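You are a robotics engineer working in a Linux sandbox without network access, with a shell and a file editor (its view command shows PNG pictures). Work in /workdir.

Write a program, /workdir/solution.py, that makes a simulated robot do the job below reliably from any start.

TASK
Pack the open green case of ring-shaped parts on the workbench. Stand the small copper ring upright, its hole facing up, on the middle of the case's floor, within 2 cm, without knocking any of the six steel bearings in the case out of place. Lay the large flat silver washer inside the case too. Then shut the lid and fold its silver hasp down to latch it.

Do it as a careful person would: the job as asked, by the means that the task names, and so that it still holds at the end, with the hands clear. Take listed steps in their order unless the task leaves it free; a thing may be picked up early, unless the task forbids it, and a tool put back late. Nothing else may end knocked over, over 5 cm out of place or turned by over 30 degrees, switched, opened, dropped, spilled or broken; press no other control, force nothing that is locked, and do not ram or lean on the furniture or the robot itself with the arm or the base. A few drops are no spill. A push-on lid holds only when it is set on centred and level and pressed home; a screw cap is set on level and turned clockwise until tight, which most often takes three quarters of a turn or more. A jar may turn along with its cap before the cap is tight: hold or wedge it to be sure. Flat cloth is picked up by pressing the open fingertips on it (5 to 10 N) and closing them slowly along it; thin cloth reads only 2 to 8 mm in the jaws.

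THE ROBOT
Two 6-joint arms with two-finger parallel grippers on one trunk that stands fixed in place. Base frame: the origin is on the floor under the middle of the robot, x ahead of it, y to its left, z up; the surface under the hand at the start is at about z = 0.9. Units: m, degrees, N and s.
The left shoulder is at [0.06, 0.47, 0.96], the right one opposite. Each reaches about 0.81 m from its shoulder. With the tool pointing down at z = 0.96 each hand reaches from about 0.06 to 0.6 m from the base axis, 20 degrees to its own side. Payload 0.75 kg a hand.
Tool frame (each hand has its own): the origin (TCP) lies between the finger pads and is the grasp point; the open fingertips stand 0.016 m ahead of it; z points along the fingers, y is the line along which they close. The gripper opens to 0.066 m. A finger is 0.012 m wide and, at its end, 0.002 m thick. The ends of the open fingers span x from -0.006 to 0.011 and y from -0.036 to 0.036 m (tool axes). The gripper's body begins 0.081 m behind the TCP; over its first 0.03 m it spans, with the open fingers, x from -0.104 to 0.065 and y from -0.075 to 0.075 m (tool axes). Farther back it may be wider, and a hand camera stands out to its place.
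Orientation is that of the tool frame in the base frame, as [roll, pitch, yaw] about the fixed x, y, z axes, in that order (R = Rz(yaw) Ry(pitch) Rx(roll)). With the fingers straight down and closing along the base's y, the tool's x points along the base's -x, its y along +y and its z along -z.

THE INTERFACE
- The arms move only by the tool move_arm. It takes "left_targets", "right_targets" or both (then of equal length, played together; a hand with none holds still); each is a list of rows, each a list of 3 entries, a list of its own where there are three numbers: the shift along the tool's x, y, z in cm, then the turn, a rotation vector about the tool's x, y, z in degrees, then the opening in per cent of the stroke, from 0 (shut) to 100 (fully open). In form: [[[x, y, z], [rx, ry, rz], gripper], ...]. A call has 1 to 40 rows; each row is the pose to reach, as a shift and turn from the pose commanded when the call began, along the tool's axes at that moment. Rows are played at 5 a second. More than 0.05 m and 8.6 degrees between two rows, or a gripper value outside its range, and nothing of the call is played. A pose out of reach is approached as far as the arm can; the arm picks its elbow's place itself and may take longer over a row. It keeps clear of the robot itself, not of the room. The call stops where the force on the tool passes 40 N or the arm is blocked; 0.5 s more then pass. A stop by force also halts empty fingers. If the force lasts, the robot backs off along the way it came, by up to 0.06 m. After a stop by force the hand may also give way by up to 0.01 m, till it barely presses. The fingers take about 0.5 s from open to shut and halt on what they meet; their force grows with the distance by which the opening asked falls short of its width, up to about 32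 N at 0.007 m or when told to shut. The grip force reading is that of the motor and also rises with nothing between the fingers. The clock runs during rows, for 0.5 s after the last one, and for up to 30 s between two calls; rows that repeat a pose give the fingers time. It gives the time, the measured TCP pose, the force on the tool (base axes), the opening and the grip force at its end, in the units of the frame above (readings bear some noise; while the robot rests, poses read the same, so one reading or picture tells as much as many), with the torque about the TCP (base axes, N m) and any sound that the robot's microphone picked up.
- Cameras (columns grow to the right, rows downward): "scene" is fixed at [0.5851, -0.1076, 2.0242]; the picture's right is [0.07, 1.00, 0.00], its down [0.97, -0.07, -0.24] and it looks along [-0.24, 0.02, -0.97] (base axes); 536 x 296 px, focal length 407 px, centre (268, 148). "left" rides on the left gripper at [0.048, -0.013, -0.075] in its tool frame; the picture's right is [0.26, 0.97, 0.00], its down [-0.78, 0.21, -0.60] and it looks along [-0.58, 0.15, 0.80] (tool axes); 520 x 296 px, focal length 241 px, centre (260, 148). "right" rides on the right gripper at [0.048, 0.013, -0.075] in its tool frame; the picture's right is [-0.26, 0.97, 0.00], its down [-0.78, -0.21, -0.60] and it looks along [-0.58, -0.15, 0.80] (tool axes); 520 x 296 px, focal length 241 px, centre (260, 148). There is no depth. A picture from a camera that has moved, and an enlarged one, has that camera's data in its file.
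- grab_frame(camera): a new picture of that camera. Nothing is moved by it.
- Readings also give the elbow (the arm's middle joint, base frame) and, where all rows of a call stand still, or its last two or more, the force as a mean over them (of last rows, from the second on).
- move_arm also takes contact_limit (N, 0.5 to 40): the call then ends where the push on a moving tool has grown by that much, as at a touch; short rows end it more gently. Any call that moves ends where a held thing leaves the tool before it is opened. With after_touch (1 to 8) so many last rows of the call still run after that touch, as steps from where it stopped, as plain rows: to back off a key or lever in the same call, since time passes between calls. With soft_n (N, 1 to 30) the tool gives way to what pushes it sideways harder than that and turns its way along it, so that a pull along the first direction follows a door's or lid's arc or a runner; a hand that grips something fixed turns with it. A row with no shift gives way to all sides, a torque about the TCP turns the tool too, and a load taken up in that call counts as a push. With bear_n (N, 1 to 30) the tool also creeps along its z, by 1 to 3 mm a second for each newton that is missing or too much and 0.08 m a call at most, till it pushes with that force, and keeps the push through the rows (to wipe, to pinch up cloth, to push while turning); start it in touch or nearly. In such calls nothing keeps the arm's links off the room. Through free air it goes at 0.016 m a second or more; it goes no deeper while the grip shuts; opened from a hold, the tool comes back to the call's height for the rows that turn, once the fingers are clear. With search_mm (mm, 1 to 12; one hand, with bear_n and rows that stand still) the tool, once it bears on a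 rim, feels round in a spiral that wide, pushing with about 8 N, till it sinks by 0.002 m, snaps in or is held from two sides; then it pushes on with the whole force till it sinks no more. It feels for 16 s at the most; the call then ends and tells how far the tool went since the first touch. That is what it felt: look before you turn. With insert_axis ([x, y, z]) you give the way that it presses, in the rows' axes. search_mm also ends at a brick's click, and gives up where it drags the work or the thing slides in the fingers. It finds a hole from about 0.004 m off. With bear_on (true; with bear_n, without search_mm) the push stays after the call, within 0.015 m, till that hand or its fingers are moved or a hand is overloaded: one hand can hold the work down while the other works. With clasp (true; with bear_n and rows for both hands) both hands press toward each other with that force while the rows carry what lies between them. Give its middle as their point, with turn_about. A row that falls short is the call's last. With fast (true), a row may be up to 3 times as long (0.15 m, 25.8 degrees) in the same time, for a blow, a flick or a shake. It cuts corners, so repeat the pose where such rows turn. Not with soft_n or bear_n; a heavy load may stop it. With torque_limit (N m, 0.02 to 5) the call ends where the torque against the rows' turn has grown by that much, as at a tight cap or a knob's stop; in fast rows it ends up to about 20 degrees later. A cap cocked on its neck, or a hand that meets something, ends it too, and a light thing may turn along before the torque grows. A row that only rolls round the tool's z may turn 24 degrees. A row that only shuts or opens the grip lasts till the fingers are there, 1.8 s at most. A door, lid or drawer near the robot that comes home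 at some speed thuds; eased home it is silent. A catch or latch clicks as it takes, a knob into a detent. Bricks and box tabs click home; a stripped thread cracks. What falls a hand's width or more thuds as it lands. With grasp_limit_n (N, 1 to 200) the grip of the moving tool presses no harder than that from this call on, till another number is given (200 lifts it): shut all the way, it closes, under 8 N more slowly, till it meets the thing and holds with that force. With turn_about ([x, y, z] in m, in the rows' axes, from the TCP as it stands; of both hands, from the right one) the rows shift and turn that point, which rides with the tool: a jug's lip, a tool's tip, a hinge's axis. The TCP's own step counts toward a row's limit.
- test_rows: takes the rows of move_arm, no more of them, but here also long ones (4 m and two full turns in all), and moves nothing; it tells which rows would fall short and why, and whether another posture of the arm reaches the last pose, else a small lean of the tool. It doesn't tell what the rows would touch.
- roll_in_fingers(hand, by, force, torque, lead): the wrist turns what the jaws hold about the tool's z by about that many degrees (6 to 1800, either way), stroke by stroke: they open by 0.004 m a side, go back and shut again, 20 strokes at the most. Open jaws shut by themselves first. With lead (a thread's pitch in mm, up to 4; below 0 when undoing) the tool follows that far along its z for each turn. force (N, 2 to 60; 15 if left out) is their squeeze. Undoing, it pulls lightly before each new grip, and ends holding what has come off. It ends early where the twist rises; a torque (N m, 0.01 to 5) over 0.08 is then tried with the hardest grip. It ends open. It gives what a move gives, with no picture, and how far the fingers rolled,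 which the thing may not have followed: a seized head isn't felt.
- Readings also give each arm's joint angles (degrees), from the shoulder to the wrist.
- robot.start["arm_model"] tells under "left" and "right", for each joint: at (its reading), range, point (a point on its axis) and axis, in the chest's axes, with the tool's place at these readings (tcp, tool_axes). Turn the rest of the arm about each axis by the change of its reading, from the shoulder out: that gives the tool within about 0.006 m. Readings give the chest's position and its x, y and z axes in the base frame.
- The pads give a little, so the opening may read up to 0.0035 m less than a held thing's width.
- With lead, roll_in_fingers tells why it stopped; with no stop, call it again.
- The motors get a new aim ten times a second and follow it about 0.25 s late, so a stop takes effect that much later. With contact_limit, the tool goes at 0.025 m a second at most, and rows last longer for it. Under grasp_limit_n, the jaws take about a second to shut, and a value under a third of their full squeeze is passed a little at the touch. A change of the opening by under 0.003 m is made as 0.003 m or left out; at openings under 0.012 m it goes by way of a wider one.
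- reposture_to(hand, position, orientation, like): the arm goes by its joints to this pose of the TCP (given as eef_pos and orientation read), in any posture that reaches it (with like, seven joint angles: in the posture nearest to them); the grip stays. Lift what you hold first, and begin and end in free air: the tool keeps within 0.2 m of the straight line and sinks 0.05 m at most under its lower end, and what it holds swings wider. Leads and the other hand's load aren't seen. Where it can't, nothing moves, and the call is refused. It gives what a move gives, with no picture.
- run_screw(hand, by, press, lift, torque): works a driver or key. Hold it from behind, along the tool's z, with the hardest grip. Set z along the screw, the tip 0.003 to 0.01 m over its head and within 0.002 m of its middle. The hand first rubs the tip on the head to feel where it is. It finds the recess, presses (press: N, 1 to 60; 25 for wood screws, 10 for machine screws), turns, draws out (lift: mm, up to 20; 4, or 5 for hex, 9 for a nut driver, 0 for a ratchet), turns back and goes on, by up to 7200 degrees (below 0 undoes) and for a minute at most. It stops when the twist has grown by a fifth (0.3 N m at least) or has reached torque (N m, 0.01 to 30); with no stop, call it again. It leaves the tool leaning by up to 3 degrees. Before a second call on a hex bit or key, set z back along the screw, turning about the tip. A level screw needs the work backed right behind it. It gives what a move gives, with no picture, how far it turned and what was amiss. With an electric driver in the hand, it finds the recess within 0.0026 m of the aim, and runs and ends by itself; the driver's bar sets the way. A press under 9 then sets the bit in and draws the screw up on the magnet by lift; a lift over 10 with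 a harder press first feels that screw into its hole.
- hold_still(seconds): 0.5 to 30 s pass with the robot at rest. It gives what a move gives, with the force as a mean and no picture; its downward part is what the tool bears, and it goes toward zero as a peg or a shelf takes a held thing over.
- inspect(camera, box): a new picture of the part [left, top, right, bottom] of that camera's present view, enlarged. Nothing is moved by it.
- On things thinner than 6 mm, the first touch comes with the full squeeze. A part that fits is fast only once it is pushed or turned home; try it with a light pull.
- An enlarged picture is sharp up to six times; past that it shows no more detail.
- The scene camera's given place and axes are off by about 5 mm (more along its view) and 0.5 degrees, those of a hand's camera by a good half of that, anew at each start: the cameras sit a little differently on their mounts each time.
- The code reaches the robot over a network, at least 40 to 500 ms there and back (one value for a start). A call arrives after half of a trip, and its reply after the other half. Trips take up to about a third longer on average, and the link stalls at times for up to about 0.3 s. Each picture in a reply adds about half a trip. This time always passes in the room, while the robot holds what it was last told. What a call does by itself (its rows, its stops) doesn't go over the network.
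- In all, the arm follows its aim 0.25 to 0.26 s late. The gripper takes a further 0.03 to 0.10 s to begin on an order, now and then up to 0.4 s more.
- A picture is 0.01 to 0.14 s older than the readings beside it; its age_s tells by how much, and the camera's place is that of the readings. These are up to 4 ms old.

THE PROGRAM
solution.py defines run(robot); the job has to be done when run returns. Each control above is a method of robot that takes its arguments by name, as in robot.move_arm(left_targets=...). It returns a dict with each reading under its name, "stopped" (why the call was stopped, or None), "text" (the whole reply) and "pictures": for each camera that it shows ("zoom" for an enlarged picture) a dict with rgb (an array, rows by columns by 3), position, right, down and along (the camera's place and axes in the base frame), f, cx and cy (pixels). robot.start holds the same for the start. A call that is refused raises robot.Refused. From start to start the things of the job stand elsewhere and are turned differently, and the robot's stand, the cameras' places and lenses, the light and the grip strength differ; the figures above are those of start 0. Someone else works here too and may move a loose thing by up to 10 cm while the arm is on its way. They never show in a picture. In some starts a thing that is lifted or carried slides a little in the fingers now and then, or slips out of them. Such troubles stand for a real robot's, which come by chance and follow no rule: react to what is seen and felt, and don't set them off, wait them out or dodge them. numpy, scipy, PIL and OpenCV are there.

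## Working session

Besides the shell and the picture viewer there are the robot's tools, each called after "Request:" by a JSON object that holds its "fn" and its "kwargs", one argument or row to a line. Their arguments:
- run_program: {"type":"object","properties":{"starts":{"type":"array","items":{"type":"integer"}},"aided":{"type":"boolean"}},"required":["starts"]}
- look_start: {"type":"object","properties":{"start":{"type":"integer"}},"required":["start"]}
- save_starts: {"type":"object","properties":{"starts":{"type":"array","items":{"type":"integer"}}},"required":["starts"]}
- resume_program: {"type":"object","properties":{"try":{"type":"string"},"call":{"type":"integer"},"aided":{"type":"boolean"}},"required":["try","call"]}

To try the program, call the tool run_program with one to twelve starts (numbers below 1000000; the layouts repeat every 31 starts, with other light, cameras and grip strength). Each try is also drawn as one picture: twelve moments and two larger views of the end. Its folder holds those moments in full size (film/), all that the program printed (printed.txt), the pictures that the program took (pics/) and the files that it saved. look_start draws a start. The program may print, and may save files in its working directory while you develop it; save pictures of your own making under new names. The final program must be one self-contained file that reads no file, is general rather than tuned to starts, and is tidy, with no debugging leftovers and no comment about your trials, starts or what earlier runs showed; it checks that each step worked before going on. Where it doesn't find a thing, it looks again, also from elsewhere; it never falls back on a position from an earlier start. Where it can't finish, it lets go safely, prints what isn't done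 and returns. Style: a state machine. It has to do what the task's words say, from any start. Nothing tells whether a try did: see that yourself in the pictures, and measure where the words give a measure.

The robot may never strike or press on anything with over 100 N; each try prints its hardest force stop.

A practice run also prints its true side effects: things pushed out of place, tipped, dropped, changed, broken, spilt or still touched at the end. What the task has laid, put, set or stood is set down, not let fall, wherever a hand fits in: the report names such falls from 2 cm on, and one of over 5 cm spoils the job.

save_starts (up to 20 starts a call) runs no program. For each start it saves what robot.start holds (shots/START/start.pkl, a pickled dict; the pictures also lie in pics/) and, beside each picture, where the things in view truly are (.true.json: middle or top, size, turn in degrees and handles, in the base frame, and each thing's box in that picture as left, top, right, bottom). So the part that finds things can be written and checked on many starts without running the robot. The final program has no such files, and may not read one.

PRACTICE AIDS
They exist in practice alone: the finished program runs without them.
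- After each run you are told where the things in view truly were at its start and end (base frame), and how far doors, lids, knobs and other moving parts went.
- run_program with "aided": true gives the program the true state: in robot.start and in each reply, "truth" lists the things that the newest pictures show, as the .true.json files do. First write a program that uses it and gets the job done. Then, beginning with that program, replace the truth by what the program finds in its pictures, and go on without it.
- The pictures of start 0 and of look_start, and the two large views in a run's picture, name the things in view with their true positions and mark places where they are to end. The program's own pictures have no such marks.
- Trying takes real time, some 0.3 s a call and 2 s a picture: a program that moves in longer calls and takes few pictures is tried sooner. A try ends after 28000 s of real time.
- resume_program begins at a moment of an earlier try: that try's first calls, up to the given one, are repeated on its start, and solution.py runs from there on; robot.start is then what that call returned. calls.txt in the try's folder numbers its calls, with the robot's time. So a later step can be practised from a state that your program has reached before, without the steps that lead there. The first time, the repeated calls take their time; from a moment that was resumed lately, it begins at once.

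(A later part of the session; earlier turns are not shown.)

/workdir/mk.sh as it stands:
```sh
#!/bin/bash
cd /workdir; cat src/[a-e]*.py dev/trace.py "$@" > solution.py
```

```bash
cd /workdir && cat src/e2_job.py; cat dev/trace.py
```

```text
# ---------------------------------------------------------------- the job

class GiveUp(Exception):
    """The job cannot be finished."""


class Job:
    """State machine. Each state looks whether its goal holds, works on it if not, and names the next state."""
    STEPS = {"survey": "survey the bench", "place_ring": "stand the ring in the case",
             "place_washer": "lay the washer in the case", "shut_lid": "shut the lid", "latch": "latch the hasp"}
    TRIES = {"survey": 2, "place_ring": 12, "place_washer": 10, "shut_lid": 8, "latch": 3}

    def __init__(self, robot):
        self.robot, self.bench = robot, BenchMap()
        self.left, self.right = self.arms = [Arm(robot, side, self.bench) for side in ("left", "right")]
        self.scene = Camera(robot, "scene")
        self.eye = self.scene.first
        self.case = self.case_seen = self.back = self.clutter = None
        self.stray_green = 100
        self.bearings, self.bearings_in_view, self.misses = [], 0, []
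        self.parts, self.laid = {}, set()
        self.tries = dict.fromkeys(self.TRIES, 0)

    def run(self):
        state = "survey"
        try:
            while state is not None:
                self.tries[state] += 1
                if self.tries[state] > self.TRIES[state]:
                    raise GiveUp("it did not work in several tries")
                try:
                    state = getattr(self, state)()
                except (self.robot.Refused, ValueError, cv2.error) as trouble:
                    print(f"Trying again to {self.STEPS[state]}: {trouble}")
                    self.let_go()
        except GiveUp as reason:
            self.let_go()
            steps = list(self.STEPS.values())
            print(f"Not done ({reason}): " + ", ".join(steps[steps.index(self.STEPS[state]):]))
        else:
            print("Done: the ring and the washer are in the case, the lid is shut and the hasp is latched.")

    # ------------------------------------------------------------ states

    def survey(self):
        for arm in self.arms:
            self.park(arm)
        tiles = list(self.tiles())
        for view, hidden in tiles:
            self.bench.add(view, hidden)
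        self.bench.finish()
        self.clutter = find_clutter(self.bench)
        self.locate_case()
        self.back = self.case.middle[0] + CASE_X + 0.015
        for kind in (RING, WASHER):
            self.note(kind, self.likeliest(kind, tiles))
        for arm in self.arms:
            self.align(arm)
        self.locate_bearings()
        return "place_ring"

    def place_ring(self):
        ring = self.locate(RING)
        goal = self.case.world([0, 0, FLOOR_Z])
        if ring.lying is None and apart(ring.foot, goal) < 0.012 and self.is_laid(RING, "place_ring"):
            return "place_washer"
        self.transfer(RING, goal)
        return "place_ring"

    def place_washer(self):
        washer = self.locate(WASHER)
        if not (self.case.holds(washer.foot) and self.is_laid(WASHER, "place_washer")):
            self.transfer(WASHER, self.washer_spot())
            return "place_washer"
        ring = self.locate(RING)
        if ring.lying is not None or apart(ring.foot, self.case.middle) > 0.015:
            return "place_ring"
        unseen = self.bearings_in_view - self.bearings_in_place()
        if unseen > 0:
            print(f"{unseen} of the bearings are no longer seen in their places.")
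        return "shut_lid"

    def shut_lid(self):
        self.locate_case()
        if self.case.lid < 30 or self.bearings_in_place() < self.bearings_in_view / 2:
            return "latch"
        packed = self.parts_in_place()
        slant = self.reach_lid(self.right)
        disturbed = self.tries["shut_lid"] == 1 and self.parts_in_place() < packed
        if slant is not None and not disturbed:
            self.lower_lid(self.right, slant)
        self.park(self.right)
        return "place_ring" if disturbed else "shut_lid"

    def latch(self):
        self.locate_case(shut=True)
        latched = self.hold_lid(self.right) and self.press_hasp_home(self.left, self.right)
        self.left.adrift |= not latched
        self.right.ease_off()
        self.let_go()
        return None if latched else "shut_lid"

    # ------------------------------------------------------------ looking

    def zoom(self, middle, times):
        """An enlarged picture of the scene camera, and what the arms hide of it."""
        size = np.array(self.eye.rgb.shape[1::-1])
        half = size / times / 2
        middle = np.clip(middle, half, size - half)
        frame = np.r_[middle - half, middle + half].round().astype(int).tolist()
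        view = self.scene.zoom(frame)
        return view, view.cover(self.left.solids() + self.right.solids())

    def zoom_on(self, point, times):
        return self.zoom(self.eye.pixels(point), times)

    def tiles(self, times=2.75):
        """Overlapping enlarged pictures of all the bench that the scene camera shows."""
        size = np.array(self.eye.rgb.shape[1::-1])
        places = self.bench.grid[::10, ::10]
        wanted = self.eye.pixels(places[on_bench(places, 0.06)])
        for step in np.ndindex(3, 3):
            middle = size / times / 2 + np.array(step) * (size - size / times) / 2
            if np.all(np.abs(wanted - middle) < size / 6, 1).sum() > 5:
                yield self.zoom(middle, times)

    def hand_views(self, near):
        """Pictures of the bench and into the case through the hands, first from nearest to that point."""
        for arm in sorted(self.arms, key=lambda arm: apart(arm.shoulder, near)):
            side = np.sign(arm.shoulder[1])
            places = [(x, side * y, lean) for x, lean in ((0.29, 0), (0.38, 15)) for y in (0.39, 0.22)] + [(0.29, 0, 5)]
            if self.case is not None:
                places.append((self.case.middle[0] - 0.07, self.case.middle[1] + 0.05 * side, 15))
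            for x, y, lean in sorted(places, key=lambda place: apart(np.array(place), near)):
                arm.grip = STROKE
                if arm.move((np.array([x, y, BENCH_Z + 0.17]), tool_axes(0, lean))):
                    yield self.hand_look(arm)
            self.park(arm)

    @staticmethod
    def hand_look(arm):
        view = arm.look()
        return view, ~arm.unhidden(view)

    def locate_case(self, shut=False):
        """Find the case anew: near where it was, in the whole scene, else through the hands."""
        if self.case is not None and self.refit_case(shut):
            return
        self.case_seen = None
        whole = self.scene.grab()
        case = find_case(whole, whole.cover(self.left.solids() + self.right.solids()), shut)
        if case is not None:
            self.case = case
            self.refit_case(shut)
            return
        views = self.hand_views(np.zeros(3))
        self.case = next(filter(None, (find_case(view, hidden, shut) for view, hidden in views)), None)
        self.let_go()
        if self.case is None:
            raise GiveUp("the case was not found")

    def refit_case(self, shut=False):
        """Measure the case closely, near where it was. True if it is there."""
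        point = self.case.world([0.02, 0, BENCH_Z + 0.06])
        view, hidden = self.zoom_on(point, 1.8)
        case = find_case(view, hidden, shut)
        if case is not None:
            covered = is_green(view.rgb) | view.cover(case.solids()) | hidden
            self.case, self.case_seen = case, (point, grow(covered, 5))
        return case is not None

    def case_has_moved(self):
        """True if new green shows outside the case's last outline. Each alarm raises the bar for the next."""
        if self.case_seen is None:
            return False
        point, before = self.case_seen
        view, hidden = self.zoom_on(point, 1.8)
        new_green = without_specks(is_green(view.rgb) & ~before & ~hidden, 3).sum()
        moved = new_green > self.stray_green
        if moved:
            self.stray_green = 2 * new_green
        return moved

    def sightings(self, kind, view, hidden, near=None):
        """The parts of that kind in the picture; with near, only those close to that part."""
        if kind is RING:
            found = find_rings(view, hidden, self.case)
        elif near is None:
            found = find_washers(view, hidden, self.case, self.case.middle + BENCH_Z * UP, BENCH_Z, 0.7)
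        else:
            found = find_washers(view, hidden, self.case, near.foot, near.foot[2], 0.03)
        return [part for part in found if near is None or apart(part.foot, near.foot) < 0.025]

    def misses_at(self, part):
        """Headings with which a hand has failed to take something at the part's place."""
        return [heading for foot, heading in self.misses if apart(part.foot, foot) < 0.012]

    def likeliest(self, kind, views):
        found = [part for view, hidden in views for part in self.sightings(kind, view, hidden)]
        for part in sorted(found, key=lambda part: (len(self.misses_at(part)), -part.clarity)):
            confirmed = self.confirm(kind, part)
            if confirmed is not None:
                return confirmed
        return None

    def confirm(self, kind, part):
        """The part as the closest picture of the scene camera shows it, or None."""
        if not self.eye.shows(part.foot):
            return None
        return next(iter(self.sightings(kind, *self.zoom_on(part.foot, 6), near=part)), None)

    def note(self, kind, part):
        self.parts.pop(kind, None)
        if part is not None:
            self.parts[kind] = part

    def locate(self, kind):
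        """Find the case and the part anew: where it was, all over the scene, else through the hands."""
        self.locate_case()
        last = self.parts.get(kind)
        part = None if last is None or self.misses_at(last) else self.confirm(kind, last)
        part = part or self.likeliest(kind, self.tiles())
        if part is None or len(self.misses_at(part)) == 3:
            near = last.foot if last is not None else self.right.shoulder if kind is RING else self.left.shoulder
            found = (seen for view in self.hand_views(near) for seen in self.sightings(kind, *view))
            part = next((seen for seen in found if not self.misses_at(seen)), part)
            self.let_go()
        if part is None:
            raise GiveUp(f"the {kind.name} was not found")
        self.note(kind, part)
        return part

    def parts_in_place(self):
        """How many of the parts the scene camera shows where they were last seen."""
        seen = [(part, self.confirm(kind, part)) for kind, part in self.parts.items()]
        return sum(now is not None and apart(now.foot, was.foot) < 0.008 for was, now in seen)

    def is_laid(self, kind, state):
        """A part that slipped into the case is taken up again and set down, as long as tries are left."""
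        return kind in self.laid or self.tries[state] >= self.TRIES[state] - 2

    def locate_bearings(self):
        """Find all the bearings; the hands look for those that the scene camera does not show."""
        self.bearings = self.see_bearings()[:BEARING_COUNT]
        self.bearings_in_view = len(self.bearings)
        views = self.hand_views(self.case.middle)
        while len(self.bearings) < BEARING_COUNT and (view := next(views, None)):
            self.bearings += [bearing for bearing in find_bearings(*view, self.case)
                              if all(apart(bearing, known) > 2 * BEARING_R for known in self.bearings)]
        self.let_go()

    def see_bearings(self):
        return find_bearings(*self.zoom_on(self.case.world([0, 0, FLOOR_Z]), 3), self.case)

    def bearings_in_place(self):
        now = self.see_bearings()
        return sum(any(apart(was, bearing) < 0.008 for bearing in now) for was in self.bearings)

    # ------------------------------------------------------------ moving about

    def travel(self, arm, pose):
        """Rise, and go to the pose by the lane in front of the open lid. A stop is tried again once."""
        lane = np.inf if self.case is None else self.case.middle[0] - 0.05
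        for _ in range(2):
            gripping = arm.is_gripping
            high = overhead(arm.pose)
            way = [(np.r_[lane, p[1:]], R) for p, R in (high, pose) if p[0] > lane] + [pose]
            if high[0][2] - arm.pose[0][2] < 0.01 or arm.move(high, step=0.015):
                arm.anchor()
                if arm.move(*way, step=0.03):
                    return True
            if gripping and not arm.is_gripping:
                break
        return False

    def park(self, arm):
        if np.linalg.norm(arm.pose[0] - arm.rest[0]) > 0.05:
            self.travel(arm, arm.rest)

    def let_go(self):
        """Put whatever is held back where it was taken, and take both hands out of the way."""
        for arm in self.arms:
            try:
                if arm.is_gripping:
                    self.travel(arm, overhead(arm.taken_at))
                    arm.move(raised(arm.taken_at, -PRESS), step=0.008)
                    arm.set_grip(arm.opening + 0.01)
                self.park(arm)
            except self.robot.Refused:
                print(f"The {arm.side} arm could not be taken back.")

    def align(self, arm):
        """Look at the bench beside the case till the hand knows its true pose."""
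        for aside in (0.22, 0.32, 0.12):
            p = np.array([0.3, self.case.middle[1] + np.sign(arm.shoulder[1]) * aside, BENCH_Z + 0.11])
            if self.travel(arm, (p, tool_axes(arm.bearing_of(p) / 2, 5))):
                arm.look()
            if arm.placed_at is not None:
                break
        self.park(arm)

    # ------------------------------------------------------------ the ring and the washer

    def bits(self, kind):
        """The small things that the hand must not touch while it moves a part of that kind."""
        bits = [(self.case.world(bearing), BEARING_R, FLOOR_Z + BEARING_H) for bearing in self.bearings]
        return bits + [(part.foot, other.radius, part.foot[2] + other.height)
                       for other, part in self.parts.items() if other is not kind]

    def washer_spot(self):
        """The roomiest place on the case's long middle line, on the left arm's side if that is as good."""
        spots = self.case.world(level_grid((-0.004, -0.08), (5, 81), FLOOR_Z, 0.002).reshape(-1, 3))
        room = np.min([apart(spots, middle) - radius for middle, radius, _ in self.bits(WASHER)], 0)
        return spots[np.argmax(room - 0.05 * apart(spots, self.left.shoulder))]

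    def transfer(self, kind, goal):
        """Move the part to the goal, or as far toward it as one arm can."""
        part = self.parts[kind]
        plan = Planner(self.arms, self.case, self.back, self.clutter, self.bits(kind), kind, part,
                       self.misses_at(part)).plan(goal)
        if plan is None:
            raise GiveUp(f"no hand gets at the {kind.name}")
        if not self.take(kind, part, plan):
            self.misses.append((part.foot, plan.take[0]))
        else:
            self.laid.discard(kind)
            if self.carry(kind, plan) and self.set_down(kind, part, plan):
                self.laid.add(kind)
                self.note(kind, Part(plan.goal))
        self.let_go()

    def take(self, kind, part, plan):
        """Come down on the part, looking on the way whether it is still there. True if the jaws hold it."""
        arm, pose = plan.arm, kind.grasp(part.foot, *plan.take)
        arm.grip = opening = kind.opening(self.case.holds(part.foot))
        if not self.travel(arm, overhead(pose)):
            return False
        arm.look()
        for height in kind.hovers:
            if not arm.move(raised(pose, height), step=0.015):
                return False
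            seen = self.sightings(kind, *self.hand_look(arm), near=part)
            if seen and apart(seen[0].foot, part.foot) < 0.008:
                pose = kind.grasp(seen[0].foot, *plan.take)
            elif seen or height == kind.hovers[0] and not self.misses_at(part):
                return False
        if not (arm.settle(*raised(pose, kind.hovers[-1]))
                and arm.move(raised(pose, 0 if kind.gap else -PRESS), step=0.004)):
            return False
        arm.set_grip(0.0)
        arm.taken_at, held = arm.pose, kind.is_held(arm)
        if not held:
            arm.set_grip(opening)
        return held

    def carry(self, kind, plan):
        """Bring the part over its goal; a goal in the case follows the case. True if the part is still held."""
        arm, inside = plan.arm, self.case.holds(plan.goal)
        local = self.case.local([plan.gate, plan.goal])
        for _ in range(3):
            if not self.travel(arm, overhead(kind.grasp(plan.gate, *plan.leave))):
                return False
            if not (inside and self.case_has_moved()):
                arm.look()
                return arm.move(overhead(kind.grasp(plan.goal, *plan.leave))) and kind.is_held(arm)
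            self.park(arm)
            self.refit_case()
            plan.gate, plan.goal = self.case.world(local)
        return False

    def set_down(self, kind, part, plan):
        """Lower the part till it bears on the ground, and let go. True if it was held till then."""
        arm = plan.arm
        grip_height = arm.taken_at[0][2] - kind.grasp(part.foot, *plan.take)[0][2]
        pose = raised(kind.grasp(plan.goal, *plan.leave), grip_height)
        if not (arm.move(raised(pose, 0.014), step=0.012) and arm.settle(*raised(pose, 0.014), 0.003, 2)):
            return False
        arm.move(raised(pose, -PRESS), step=0.004)
        if arm.pose[0][2] > pose[0][2] + 0.012:
            return False
        held = kind.is_held(arm)
        arm.set_grip(kind.opening(True))
        return held

    # ------------------------------------------------------------ the lid and the hasp

    def astride(self, angle, slant, depth=0.028):
        """Pose with the lid's right edge between the jaws; they tip from slant to a wedge as the lid comes down."""
        hinge, axes = self.case.lid_frame(angle)
        outward, across, top = axes.T
        tip, sway = (np.radians(np.interp(angle, (15, 70, 110), ends)) for ends in ((28, 0, -slant), (20, 5, 0)))
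        R = pointing(np.cos(tip) * across - np.sin(tip) * top - np.tan(sway) * outward, -outward)
        return hinge + axes @ [0.135, -CASE_Y, LID_T / 2] - R @ (TIP - [0, 0, depth]), R

    def reach_lid(self, arm):
        """Bring the open jaws beside the lid's edge. Gives the slant that the reach calls for, or None."""
        slant = next((s for s in range(12, 40, 2) if arm.stretch(*self.astride(110, s)) < WRIST_REACH), 40)
        arm.grip = STROKE
        p, R = self.astride(self.case.lid, slant, -0.04)
        there = (arm.move((p + self.case.axes @ [-0.06, -0.03, 0.02], R), step=0.03) and arm.move((p, R))
                 and not self.case_has_moved() and arm.settle(p, R, 0.003, 2))
        return slant if there else None

    def lower_lid(self, arm, slant):
        """Guide the lid down between loose jaws, and draw the lower finger out over the rim."""
        loose, start = 0.042, self.case.lid
        end = next(a for a in range(10, 45) if self.astride(a, slant)[0][2]
                   - tips_below(self.astride(a, slant)[1], loose) > BENCH_Z + CASE_H + 0.007)
        if arm.move(self.astride(start, slant), step=0.015):
            arm.grip = loose
            arm.move(*[self.astride(a, slant) for a in np.linspace(start, end, 25)[1:]], step=0.015)
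        p, R = arm.pose
        arm.move((p + self.case.axes @ [0, -0.05, 0.004], R), step=0.005)
        arm.move((p + self.case.axes @ [0, -0.08, 0.06], R))

    def hold_lid(self, arm):
        """Press the lid home with shut fingers and keep the case from sliding. True if the lid is down."""
        spot = self.case.world([0, -0.06, BENCH_Z + CASE_H + LID_T])
        heading = turn("z", arm.bearing_of(spot) + 10)[:, 0]
        for lean in np.radians(range(25, 56, 3)):
            R = pointing(np.sin(lean) * heading - np.cos(lean) * UP, self.case.axes[:, 0])
            pose = (np.r_[(spot - R @ TIP)[:2], spot[2] + tips_below(R, 0)], R)
            if arm.stretch(*raised(pose, 0.03)) < WRIST_REACH - 0.015:
                break
        arm.grip = 0.0
        if not arm.move(raised(pose, 0.06), step=0.03) or self.case_has_moved():
            return False
        arm.move(raised(pose, -0.004), step=0.008)
        arm.bear_down(21)
        return abs(arm.pose[0][2] - pose[0][2]) < 0.008

    def at_hasp(self, angle, off):
        """Pose with the shut fingertips that far off the hasp's plate, when that stands at the angle."""
        ahead, left = self.case.axes.T[:2]
        R = pointing(0.4 * ahead - 0.2 * left - 0.9 * UP, ahead)
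        edge = TIP + [np.interp(angle, (0, HASP_OPEN), (-0.004, 0.002)), 0, TIP_SKIN]
        return self.case.world(HASP_PIVOT + turn("y", angle) @ [-off, 0, -0.0205]) - R @ edge, R

    def hasp_angle(self, arm):
        """Look along the case's wall, where the hasp's slant shows. It counts as open unless it is seen down."""
        arm.grip = STROKE
        viewpoint = self.case.world(HASP_PIVOT + [-0.052, 0.08, 0.032])
        arm.move((viewpoint, turn("z", -48) @ self.at_hasp(0, 0)[1]), step=0.03)
        angle = find_hasp(*self.hand_look(arm), self.case)
        return HASP_OPEN if angle is None else angle

    def stroke_hasp(self, arm, overshoot):
        """Fold the hasp along its arc with shut fingertips, which aim that far beyond it. True if they got there."""
        arm.grip = 0.0
        if not arm.move(raised(self.at_hasp(0, 0.07), 0.055), step=0.03):
            return False
        arm.look()
        above = self.at_hasp(HASP_OPEN, 0.015)
        if not (arm.move(raised(above, 0.02), above) and arm.settle(*self.at_hasp(HASP_OPEN, 0.012), 0.002, 2)):
            return False
        home, R = self.at_hasp(0, 0)
        ahead, swing = self.case.axes[:, 0], np.cross(UP, home - arm.shoulder)
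        pressed = home + overshoot * swing / (swing @ ahead)
        arm.move(*[self.at_hasp(a, 0.002) for a in range(HASP_OPEN, -1, -16)], (pressed, R), step=0.003)
        self.case.middle += ahead * max(0, (arm.pose[0] - home) @ ahead)
        arm.move(self.at_hasp(0, 0.008), self.at_hasp(0, 0.04), step=0.008)
        return True

    def press_hasp_home(self, arm, holder):
        """Stroke ever harder, and once more after the hasp is seen flush, unless the case gives way first."""
        stood, angle, overshoot = self.case.middle.copy(), HASP_OPEN, 0.007
        while overshoot < 0.032:
            before, angle = angle, self.hasp_angle(arm) if self.stroke_hasp(arm, overshoot) else HASP_OPEN
            if apart(self.case.middle, stood) > 0.006:
                return min(before, angle) < 2 * HASP_FLUSH
            if max(before, angle) < HASP_FLUSH or not holder.is_bearing():
                break
            overshoot += 0.003 if angle < HASP_FLUSH else 0.0055
        return angle < HASP_FLUSH


def run(robot):
    Job(robot).run()


# ---- development only
import pickle as _pk, traceback as _tb
np.set_printoptions(precision=1, suppress=True, linewidth=170)
_T = []
def tr(*a): _T.append(' '.join(str(x) for x in a))
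class Tap:
    def __init__(s, robot):
        s._r = robot; s.start = robot.start; s.Refused = robot.Refused; s.log = [('start', {}, robot.start)]; s.last = robot.start; s.seen = {}
    def __getattr__(s, name):
        def f(**k):
            try: r = getattr(s._r, name)(**k)
            except s.Refused as e: tr('   ! REFUSED', name, e); s.log.append((name, k, {'refused': str(e)})); raise
            s.log.append((name, k, r))
            if 't' in r: s.last = r
            for t in r.get('truth', []):
                key = t['name'] + (str(np.round(np.array(t['centre'][:2]) / 0.012).astype(int)) if 'ball' in t['name'] else '')
                if any(w in t['name'] for w in ('ferrule', 'fender', 'case')) and 'centre' in t:
                    v = (np.round(np.array(t['centre']) * 1000).astype(int).tolist(), t.get('now', ''), t.get('tilt', ''))
                    if 'hasp' in key or 'lid' in key: v = round(t.get('now', 0))
                    if s.seen.get(key) != v: s.seen[key] = v; tr('   = truth', len(s.log) - 1, key, v)
            odd = [l for l in r['text'].split('\n') if not l.startswith(('left_', 'right_', 'chest', 't:', 'taken', 'left joints', 'right joints')) and 'times; it has' not in l]
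            if odd: tr('   !', len(s.log) - 1, odd)
            return r
        return f
    def save(s): _pk.dump(s.log, open('log.pkl', 'wb'))
def _f(x):
    if isinstance(x, Part): return 'Part(%s %s %.2f)' % (x.foot * 1000, x.lying if x.lying is None else round(x.lying), x.clarity)
    if isinstance(x, Plan): return 'Plan(%.1f %s %s %s %s)' % (x.cost, x.arm.side, np.round(x.take), np.round(x.leave), np.r_[x.gate[:2], x.goal] * 1000)
    if isinstance(x, Case): return 'Case(%s %.1f %.1f)' % (x.middle[:2] * 1000, x.yaw, x.lid)
    if isinstance(x, Kind): return x.name
    if isinstance(x, list): return '[' + ', '.join(map(_f, x)) + ']'
    if isinstance(x, np.ndarray): return str(x * 1000)
    return str(x)
_tap = [None]
def _wrap(owner, name, extra=None):
    f = owner[name] if isinstance(owner, dict) else getattr(owner, name)
    def g(*a, **k):
        r = f(*a, **k); tr(len(_tap[0].log) - 1, 't%.0f' % _tap[0].last['t'], name, extra(a, r) if extra else _f(r)); return r
    if isinstance(owner, dict): owner[name] = g
    else: setattr(owner, name, g)
for _n in ('survey', 'place_ring', 'place_washer', 'shut_lid', 'latch', 'take', 'carry', 'set_down', 'bearings_in_place', 'parts_in_place', 'case_has_moved', 'hold_lid'): _wrap(Job, _n)
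_wrap(Job, 'stroke_hasp', lambda a, r: 'fold_hasp %s %.1f %s' % (r, a[2] * 1000, _f(a[0].case)))
_wrap(Job, 'sightings', lambda a, r: a[1].name + ' ' + _f(r)); _wrap(Planner, 'plan')
for _n in ('find_case', 'find_hasp'): _wrap(globals(), _n)
_wrap(globals(), 'find_bearings', lambda a, r: [np.round(b[:2] * 1000).astype(int).tolist() for b in r])
_wrap(Arm, 'look', lambda a, r: '%s %s %s %s mount %s' % (a[0].side, a[0].placed_at is not None and a[0].placed_at[0] is a[0].read[0], a[0].shift * 1000, np.degrees(rotvec(a[0].twist)), a[0].mount_known))
_wrap(Arm, 'move', lambda a, r: '%s %s to %s err %s %.1f F %s open %.1f' % (a[0].side[0], r, a[-1][0] * 1000, (a[0].pose[0] - a[-1][0]) * 1000, np.degrees(np.linalg.norm(rotvec(a[0].pose[1] @ a[-1][1].T))), np.array(_tap[0].last[a[0].side + '_contact_force']), a[0].opening * 1000))
_wrap(Arm, 'set_grip', lambda a, r: 'open %.1f' % (a[0].opening * 1000)); _wrap(Arm, 'bear_down', lambda a, r: '%s %s' % (a[0].pose[0] * 1000, _tap[0].last[a[0].side + '_contact_force']))
_run = run
def run(robot):
    _tap[0] = t = Tap(robot)
    try: _run(t)
    except Exception: tr(_tb.format_exc()); raise
    finally: t.save(); open('trace.txt', 'w').write('\n'.join(_T) + '\n')
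```

```bash
cd /workdir && ./mk.sh && python -c "import ast;ast.parse(open('solution.py').read())" && cat t_var.py | head -50; ls shots | tr '\n' ' '; cat sm.py; cat v.py; cat ld.py
```

```text
from ld import *
np.set_printoptions(precision=2)
grid=level_grid((0.27,-0.55),(30,115),BENCH_Z,0.01)
def wood(pic):
    v=View.of(pic); T=[v.sample(t,grid) for t in tones(cv2.GaussianBlur(v.rgb,(0,0),1))]
    ok=v.shows(grid); ok&=(T[0]>np.percentile(T[0][ok],30))&(T[1]>-0.1)
    g=v.rgb[...,1].astype(np.float32); noise=np.median(np.abs(g-cv2.blur(g,(3,3))))
    return np.median(T[1][ok]),np.median(T[2][ok]),np.median(T[0][ok]),noise
A=[];N=[];P=[];ims={}
for d in sorted(glob.glob('shots/*'),key=lambda s:int(s[6:])):
    s=pickle.load(open(d+'/start.pkl','rb')); N.append(int(d[6:])); A.append([wood(s['pictures'][c]) for c in('scene','left','right')])
    p=s['pictures']['scene']; P.append([*p['position'],p['f'],s['pictures']['left']['f'],*s['chest position'],*s['left_eef_pos']]); ims[N[-1]]=s['pictures']
A=np.array(A);N=np.array(N);P=np.array(P)
for nm,m in(('0-90',N<100),('200-999',(N>100)&(N<1000)),('1e3-1e5',(N>=1000)&(N<1e5)),('>1e5',N>=1e5)):
    print(nm); print(np.percentile(A[m].reshape(m.sum(),-1),[0,50,100],axis=0)); print(np.percentile(P[m],[0,100],axis=0))
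dev=np.abs((A-np.median(A,0))/A.std(0))[:,:,:3].max(2)
idx=np.dstack(np.unravel_index(np.argsort(-dev.ravel()),dev.shape))[0][:12]
out=[]
for i,c in idx:
    c_=('scene','left','right')[c]; b=np.zeros((296,536,3),np.uint8); a=ims[N[i]][c_]['rgb']; b[:,:a.shape[1]]=a; b=cv2.resize(b,None,fx=.7,fy=.7); cv2.putText(b,'%d %s'%(N[i],c_),(5,15),0,.5,(255,255,0),1); out.append(b); print(N[i],c_,A[i,c])
Image.fromarray(np.vstack([np.hstack(out[i:i+3]) for i in range(0,12,3)])).save('my/a.png')
0 1 10 100003 1002 11 12 123456 13 14 14142 15 1517 16 161803 17 17320 18 19 199999 2 20 201 21 22 22360 23 2345 234567 24 243 25 26 27 27182 271828 28 287 29 3 30 31 31415 314159 32 33 333 34 345678 35 36 37 3777 379 38 39 4 40 400009 41 411 42 43 44 44721 45 456789 46 468 47 48 49 5 50 500029 502 51 5120 52 53 54 55 555 56 567890 57 57721 58 59 6 60 602214 603 61 62 63 64 649 65 6543 654321 66 66260 67 68 688 69 7 70 700001 71 72 73 731 73205 74 75 76 765432 77 777 78 79 8 80 800011 81 812 8191 82 83 84 85 859 86 86602 87 876543 88 89 9 90 900007 903 91093 941 972 987654 999 9999 99991 import sys,glob,pickle,re,numpy as np
np.set_printoptions(precision=0,suppress=True,linewidth=200)
nom=np.array([(x,y) for x in(-40,35) for y in(-80,0,80)])
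for run in sorted(sum([glob.glob('runs/%s*'%a) for a in sys.argv[1:]],[])):
    try: log=pickle.load(open(run+'/log.pkl','rb')); T=open(run+'/trace.txt').read()
    except Exception as e: print(run,e); continue
    last={}; worst=0; cases=[]; hasp=None
    for n,k,r in log:
        tr=r.get('truth',[])
        c=[t for t in tr if t['name']=='bearing case']
        for t in tr:
            if t['name']=='bearing case hasp': hasp=t['now']
        if not c: continue
        C=np.array((c[0].get('centre') or c[0]['top'])[:2]); yaw=np.radians(c[0]['yaw']+90); cases.append(np.r_[C*1000,np.degrees(yaw)])
        M=np.array([[np.cos(yaw),np.sin(yaw)],[-np.sin(yaw),np.cos(yaw)]])
        for t in tr:
            if t['name'] in('copper ferrule','fender washer'): last[t['name'][:6]]='%d,%d z%d t%d'%(*(M@(np.array(t['centre'][:2])-C)*1000),round(t['centre'][2]*1000),t['tilt'])
            if t['name']=='ball bearing': worst=max(worst,np.linalg.norm(M@(np.array(t['centre'][:2])-C)*1000-nom,axis=1).min())
    s='R %s W %s bear %.0f case %s hasp %.1f'%(last.get('copper'),last.get('fender'),worst,cases[-1]-cases[0],hasp) if len(cases)>3 else ''
    t=max(r.get('t',0) for n,k,r in log)
    print(run[5:],'t%.0f'%t,'plans',len(re.findall(' plan ',T)),'slip',T.count('left the tool'),'miss',T.count('take False'),'stops',len(re.findall('stopped|out of reach|REFUSED',T))-T.count('left the tool'),'nolook',len(re.findall(r'look \w+ False',T)),'moved',T.count('moved True'),'lid',T.count('shut_lid shut_lid'),'strokes',len(re.findall(r'fold_hasp',T)),s,'|',open(run+'/printed.txt').read().strip().replace('Done: the ring and the washer are in the case, the lid is shut and the hasp is latched.','ok')[-200:])
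import sys,pickle,numpy as np,cv2
from PIL import Image
# v.py run cols scale idx...   (indices into log.pkl; a:b ranges)
run,cols,sc=sys.argv[1],int(sys.argv[2]),float(sys.argv[3]); log=pickle.load(open(run+'/log.pkl','rb'))
idx=[]
for a in sys.argv[4:]:
    idx+=list(range(*map(int,a.split(':')))) if ':' in a else [int(a)]
ims=[]
for i in idx:
    if i>=len(log): continue
    for c,p in log[i][2].get('pictures',{}).items():
        b=np.zeros((296,536,3),np.uint8); a=p['rgb']; b[:a.shape[0],:a.shape[1]]=a[:296,:536]
        b=cv2.resize(b,None,fx=sc,fy=sc,interpolation=cv2.INTER_AREA); cv2.putText(b,f'{i} {c}',(5,15),0,0.5,(255,255,0),1); ims.append(b)
while len(ims)%cols: ims.append(np.zeros_like(ims[0]))
Image.fromarray(np.vstack([np.hstack(ims[i:i+cols]) for i in range(0,len(ims),cols)])).save('my/a.png')
import pickle,glob,json,time,sys
from PIL import Image
for f in sorted(glob.glob('/workdir/src/[a-e]*.py')): exec(compile(open(f).read(),f,'exec'))
np.set_printoptions(precision=1,suppress=True,linewidth=170)
```

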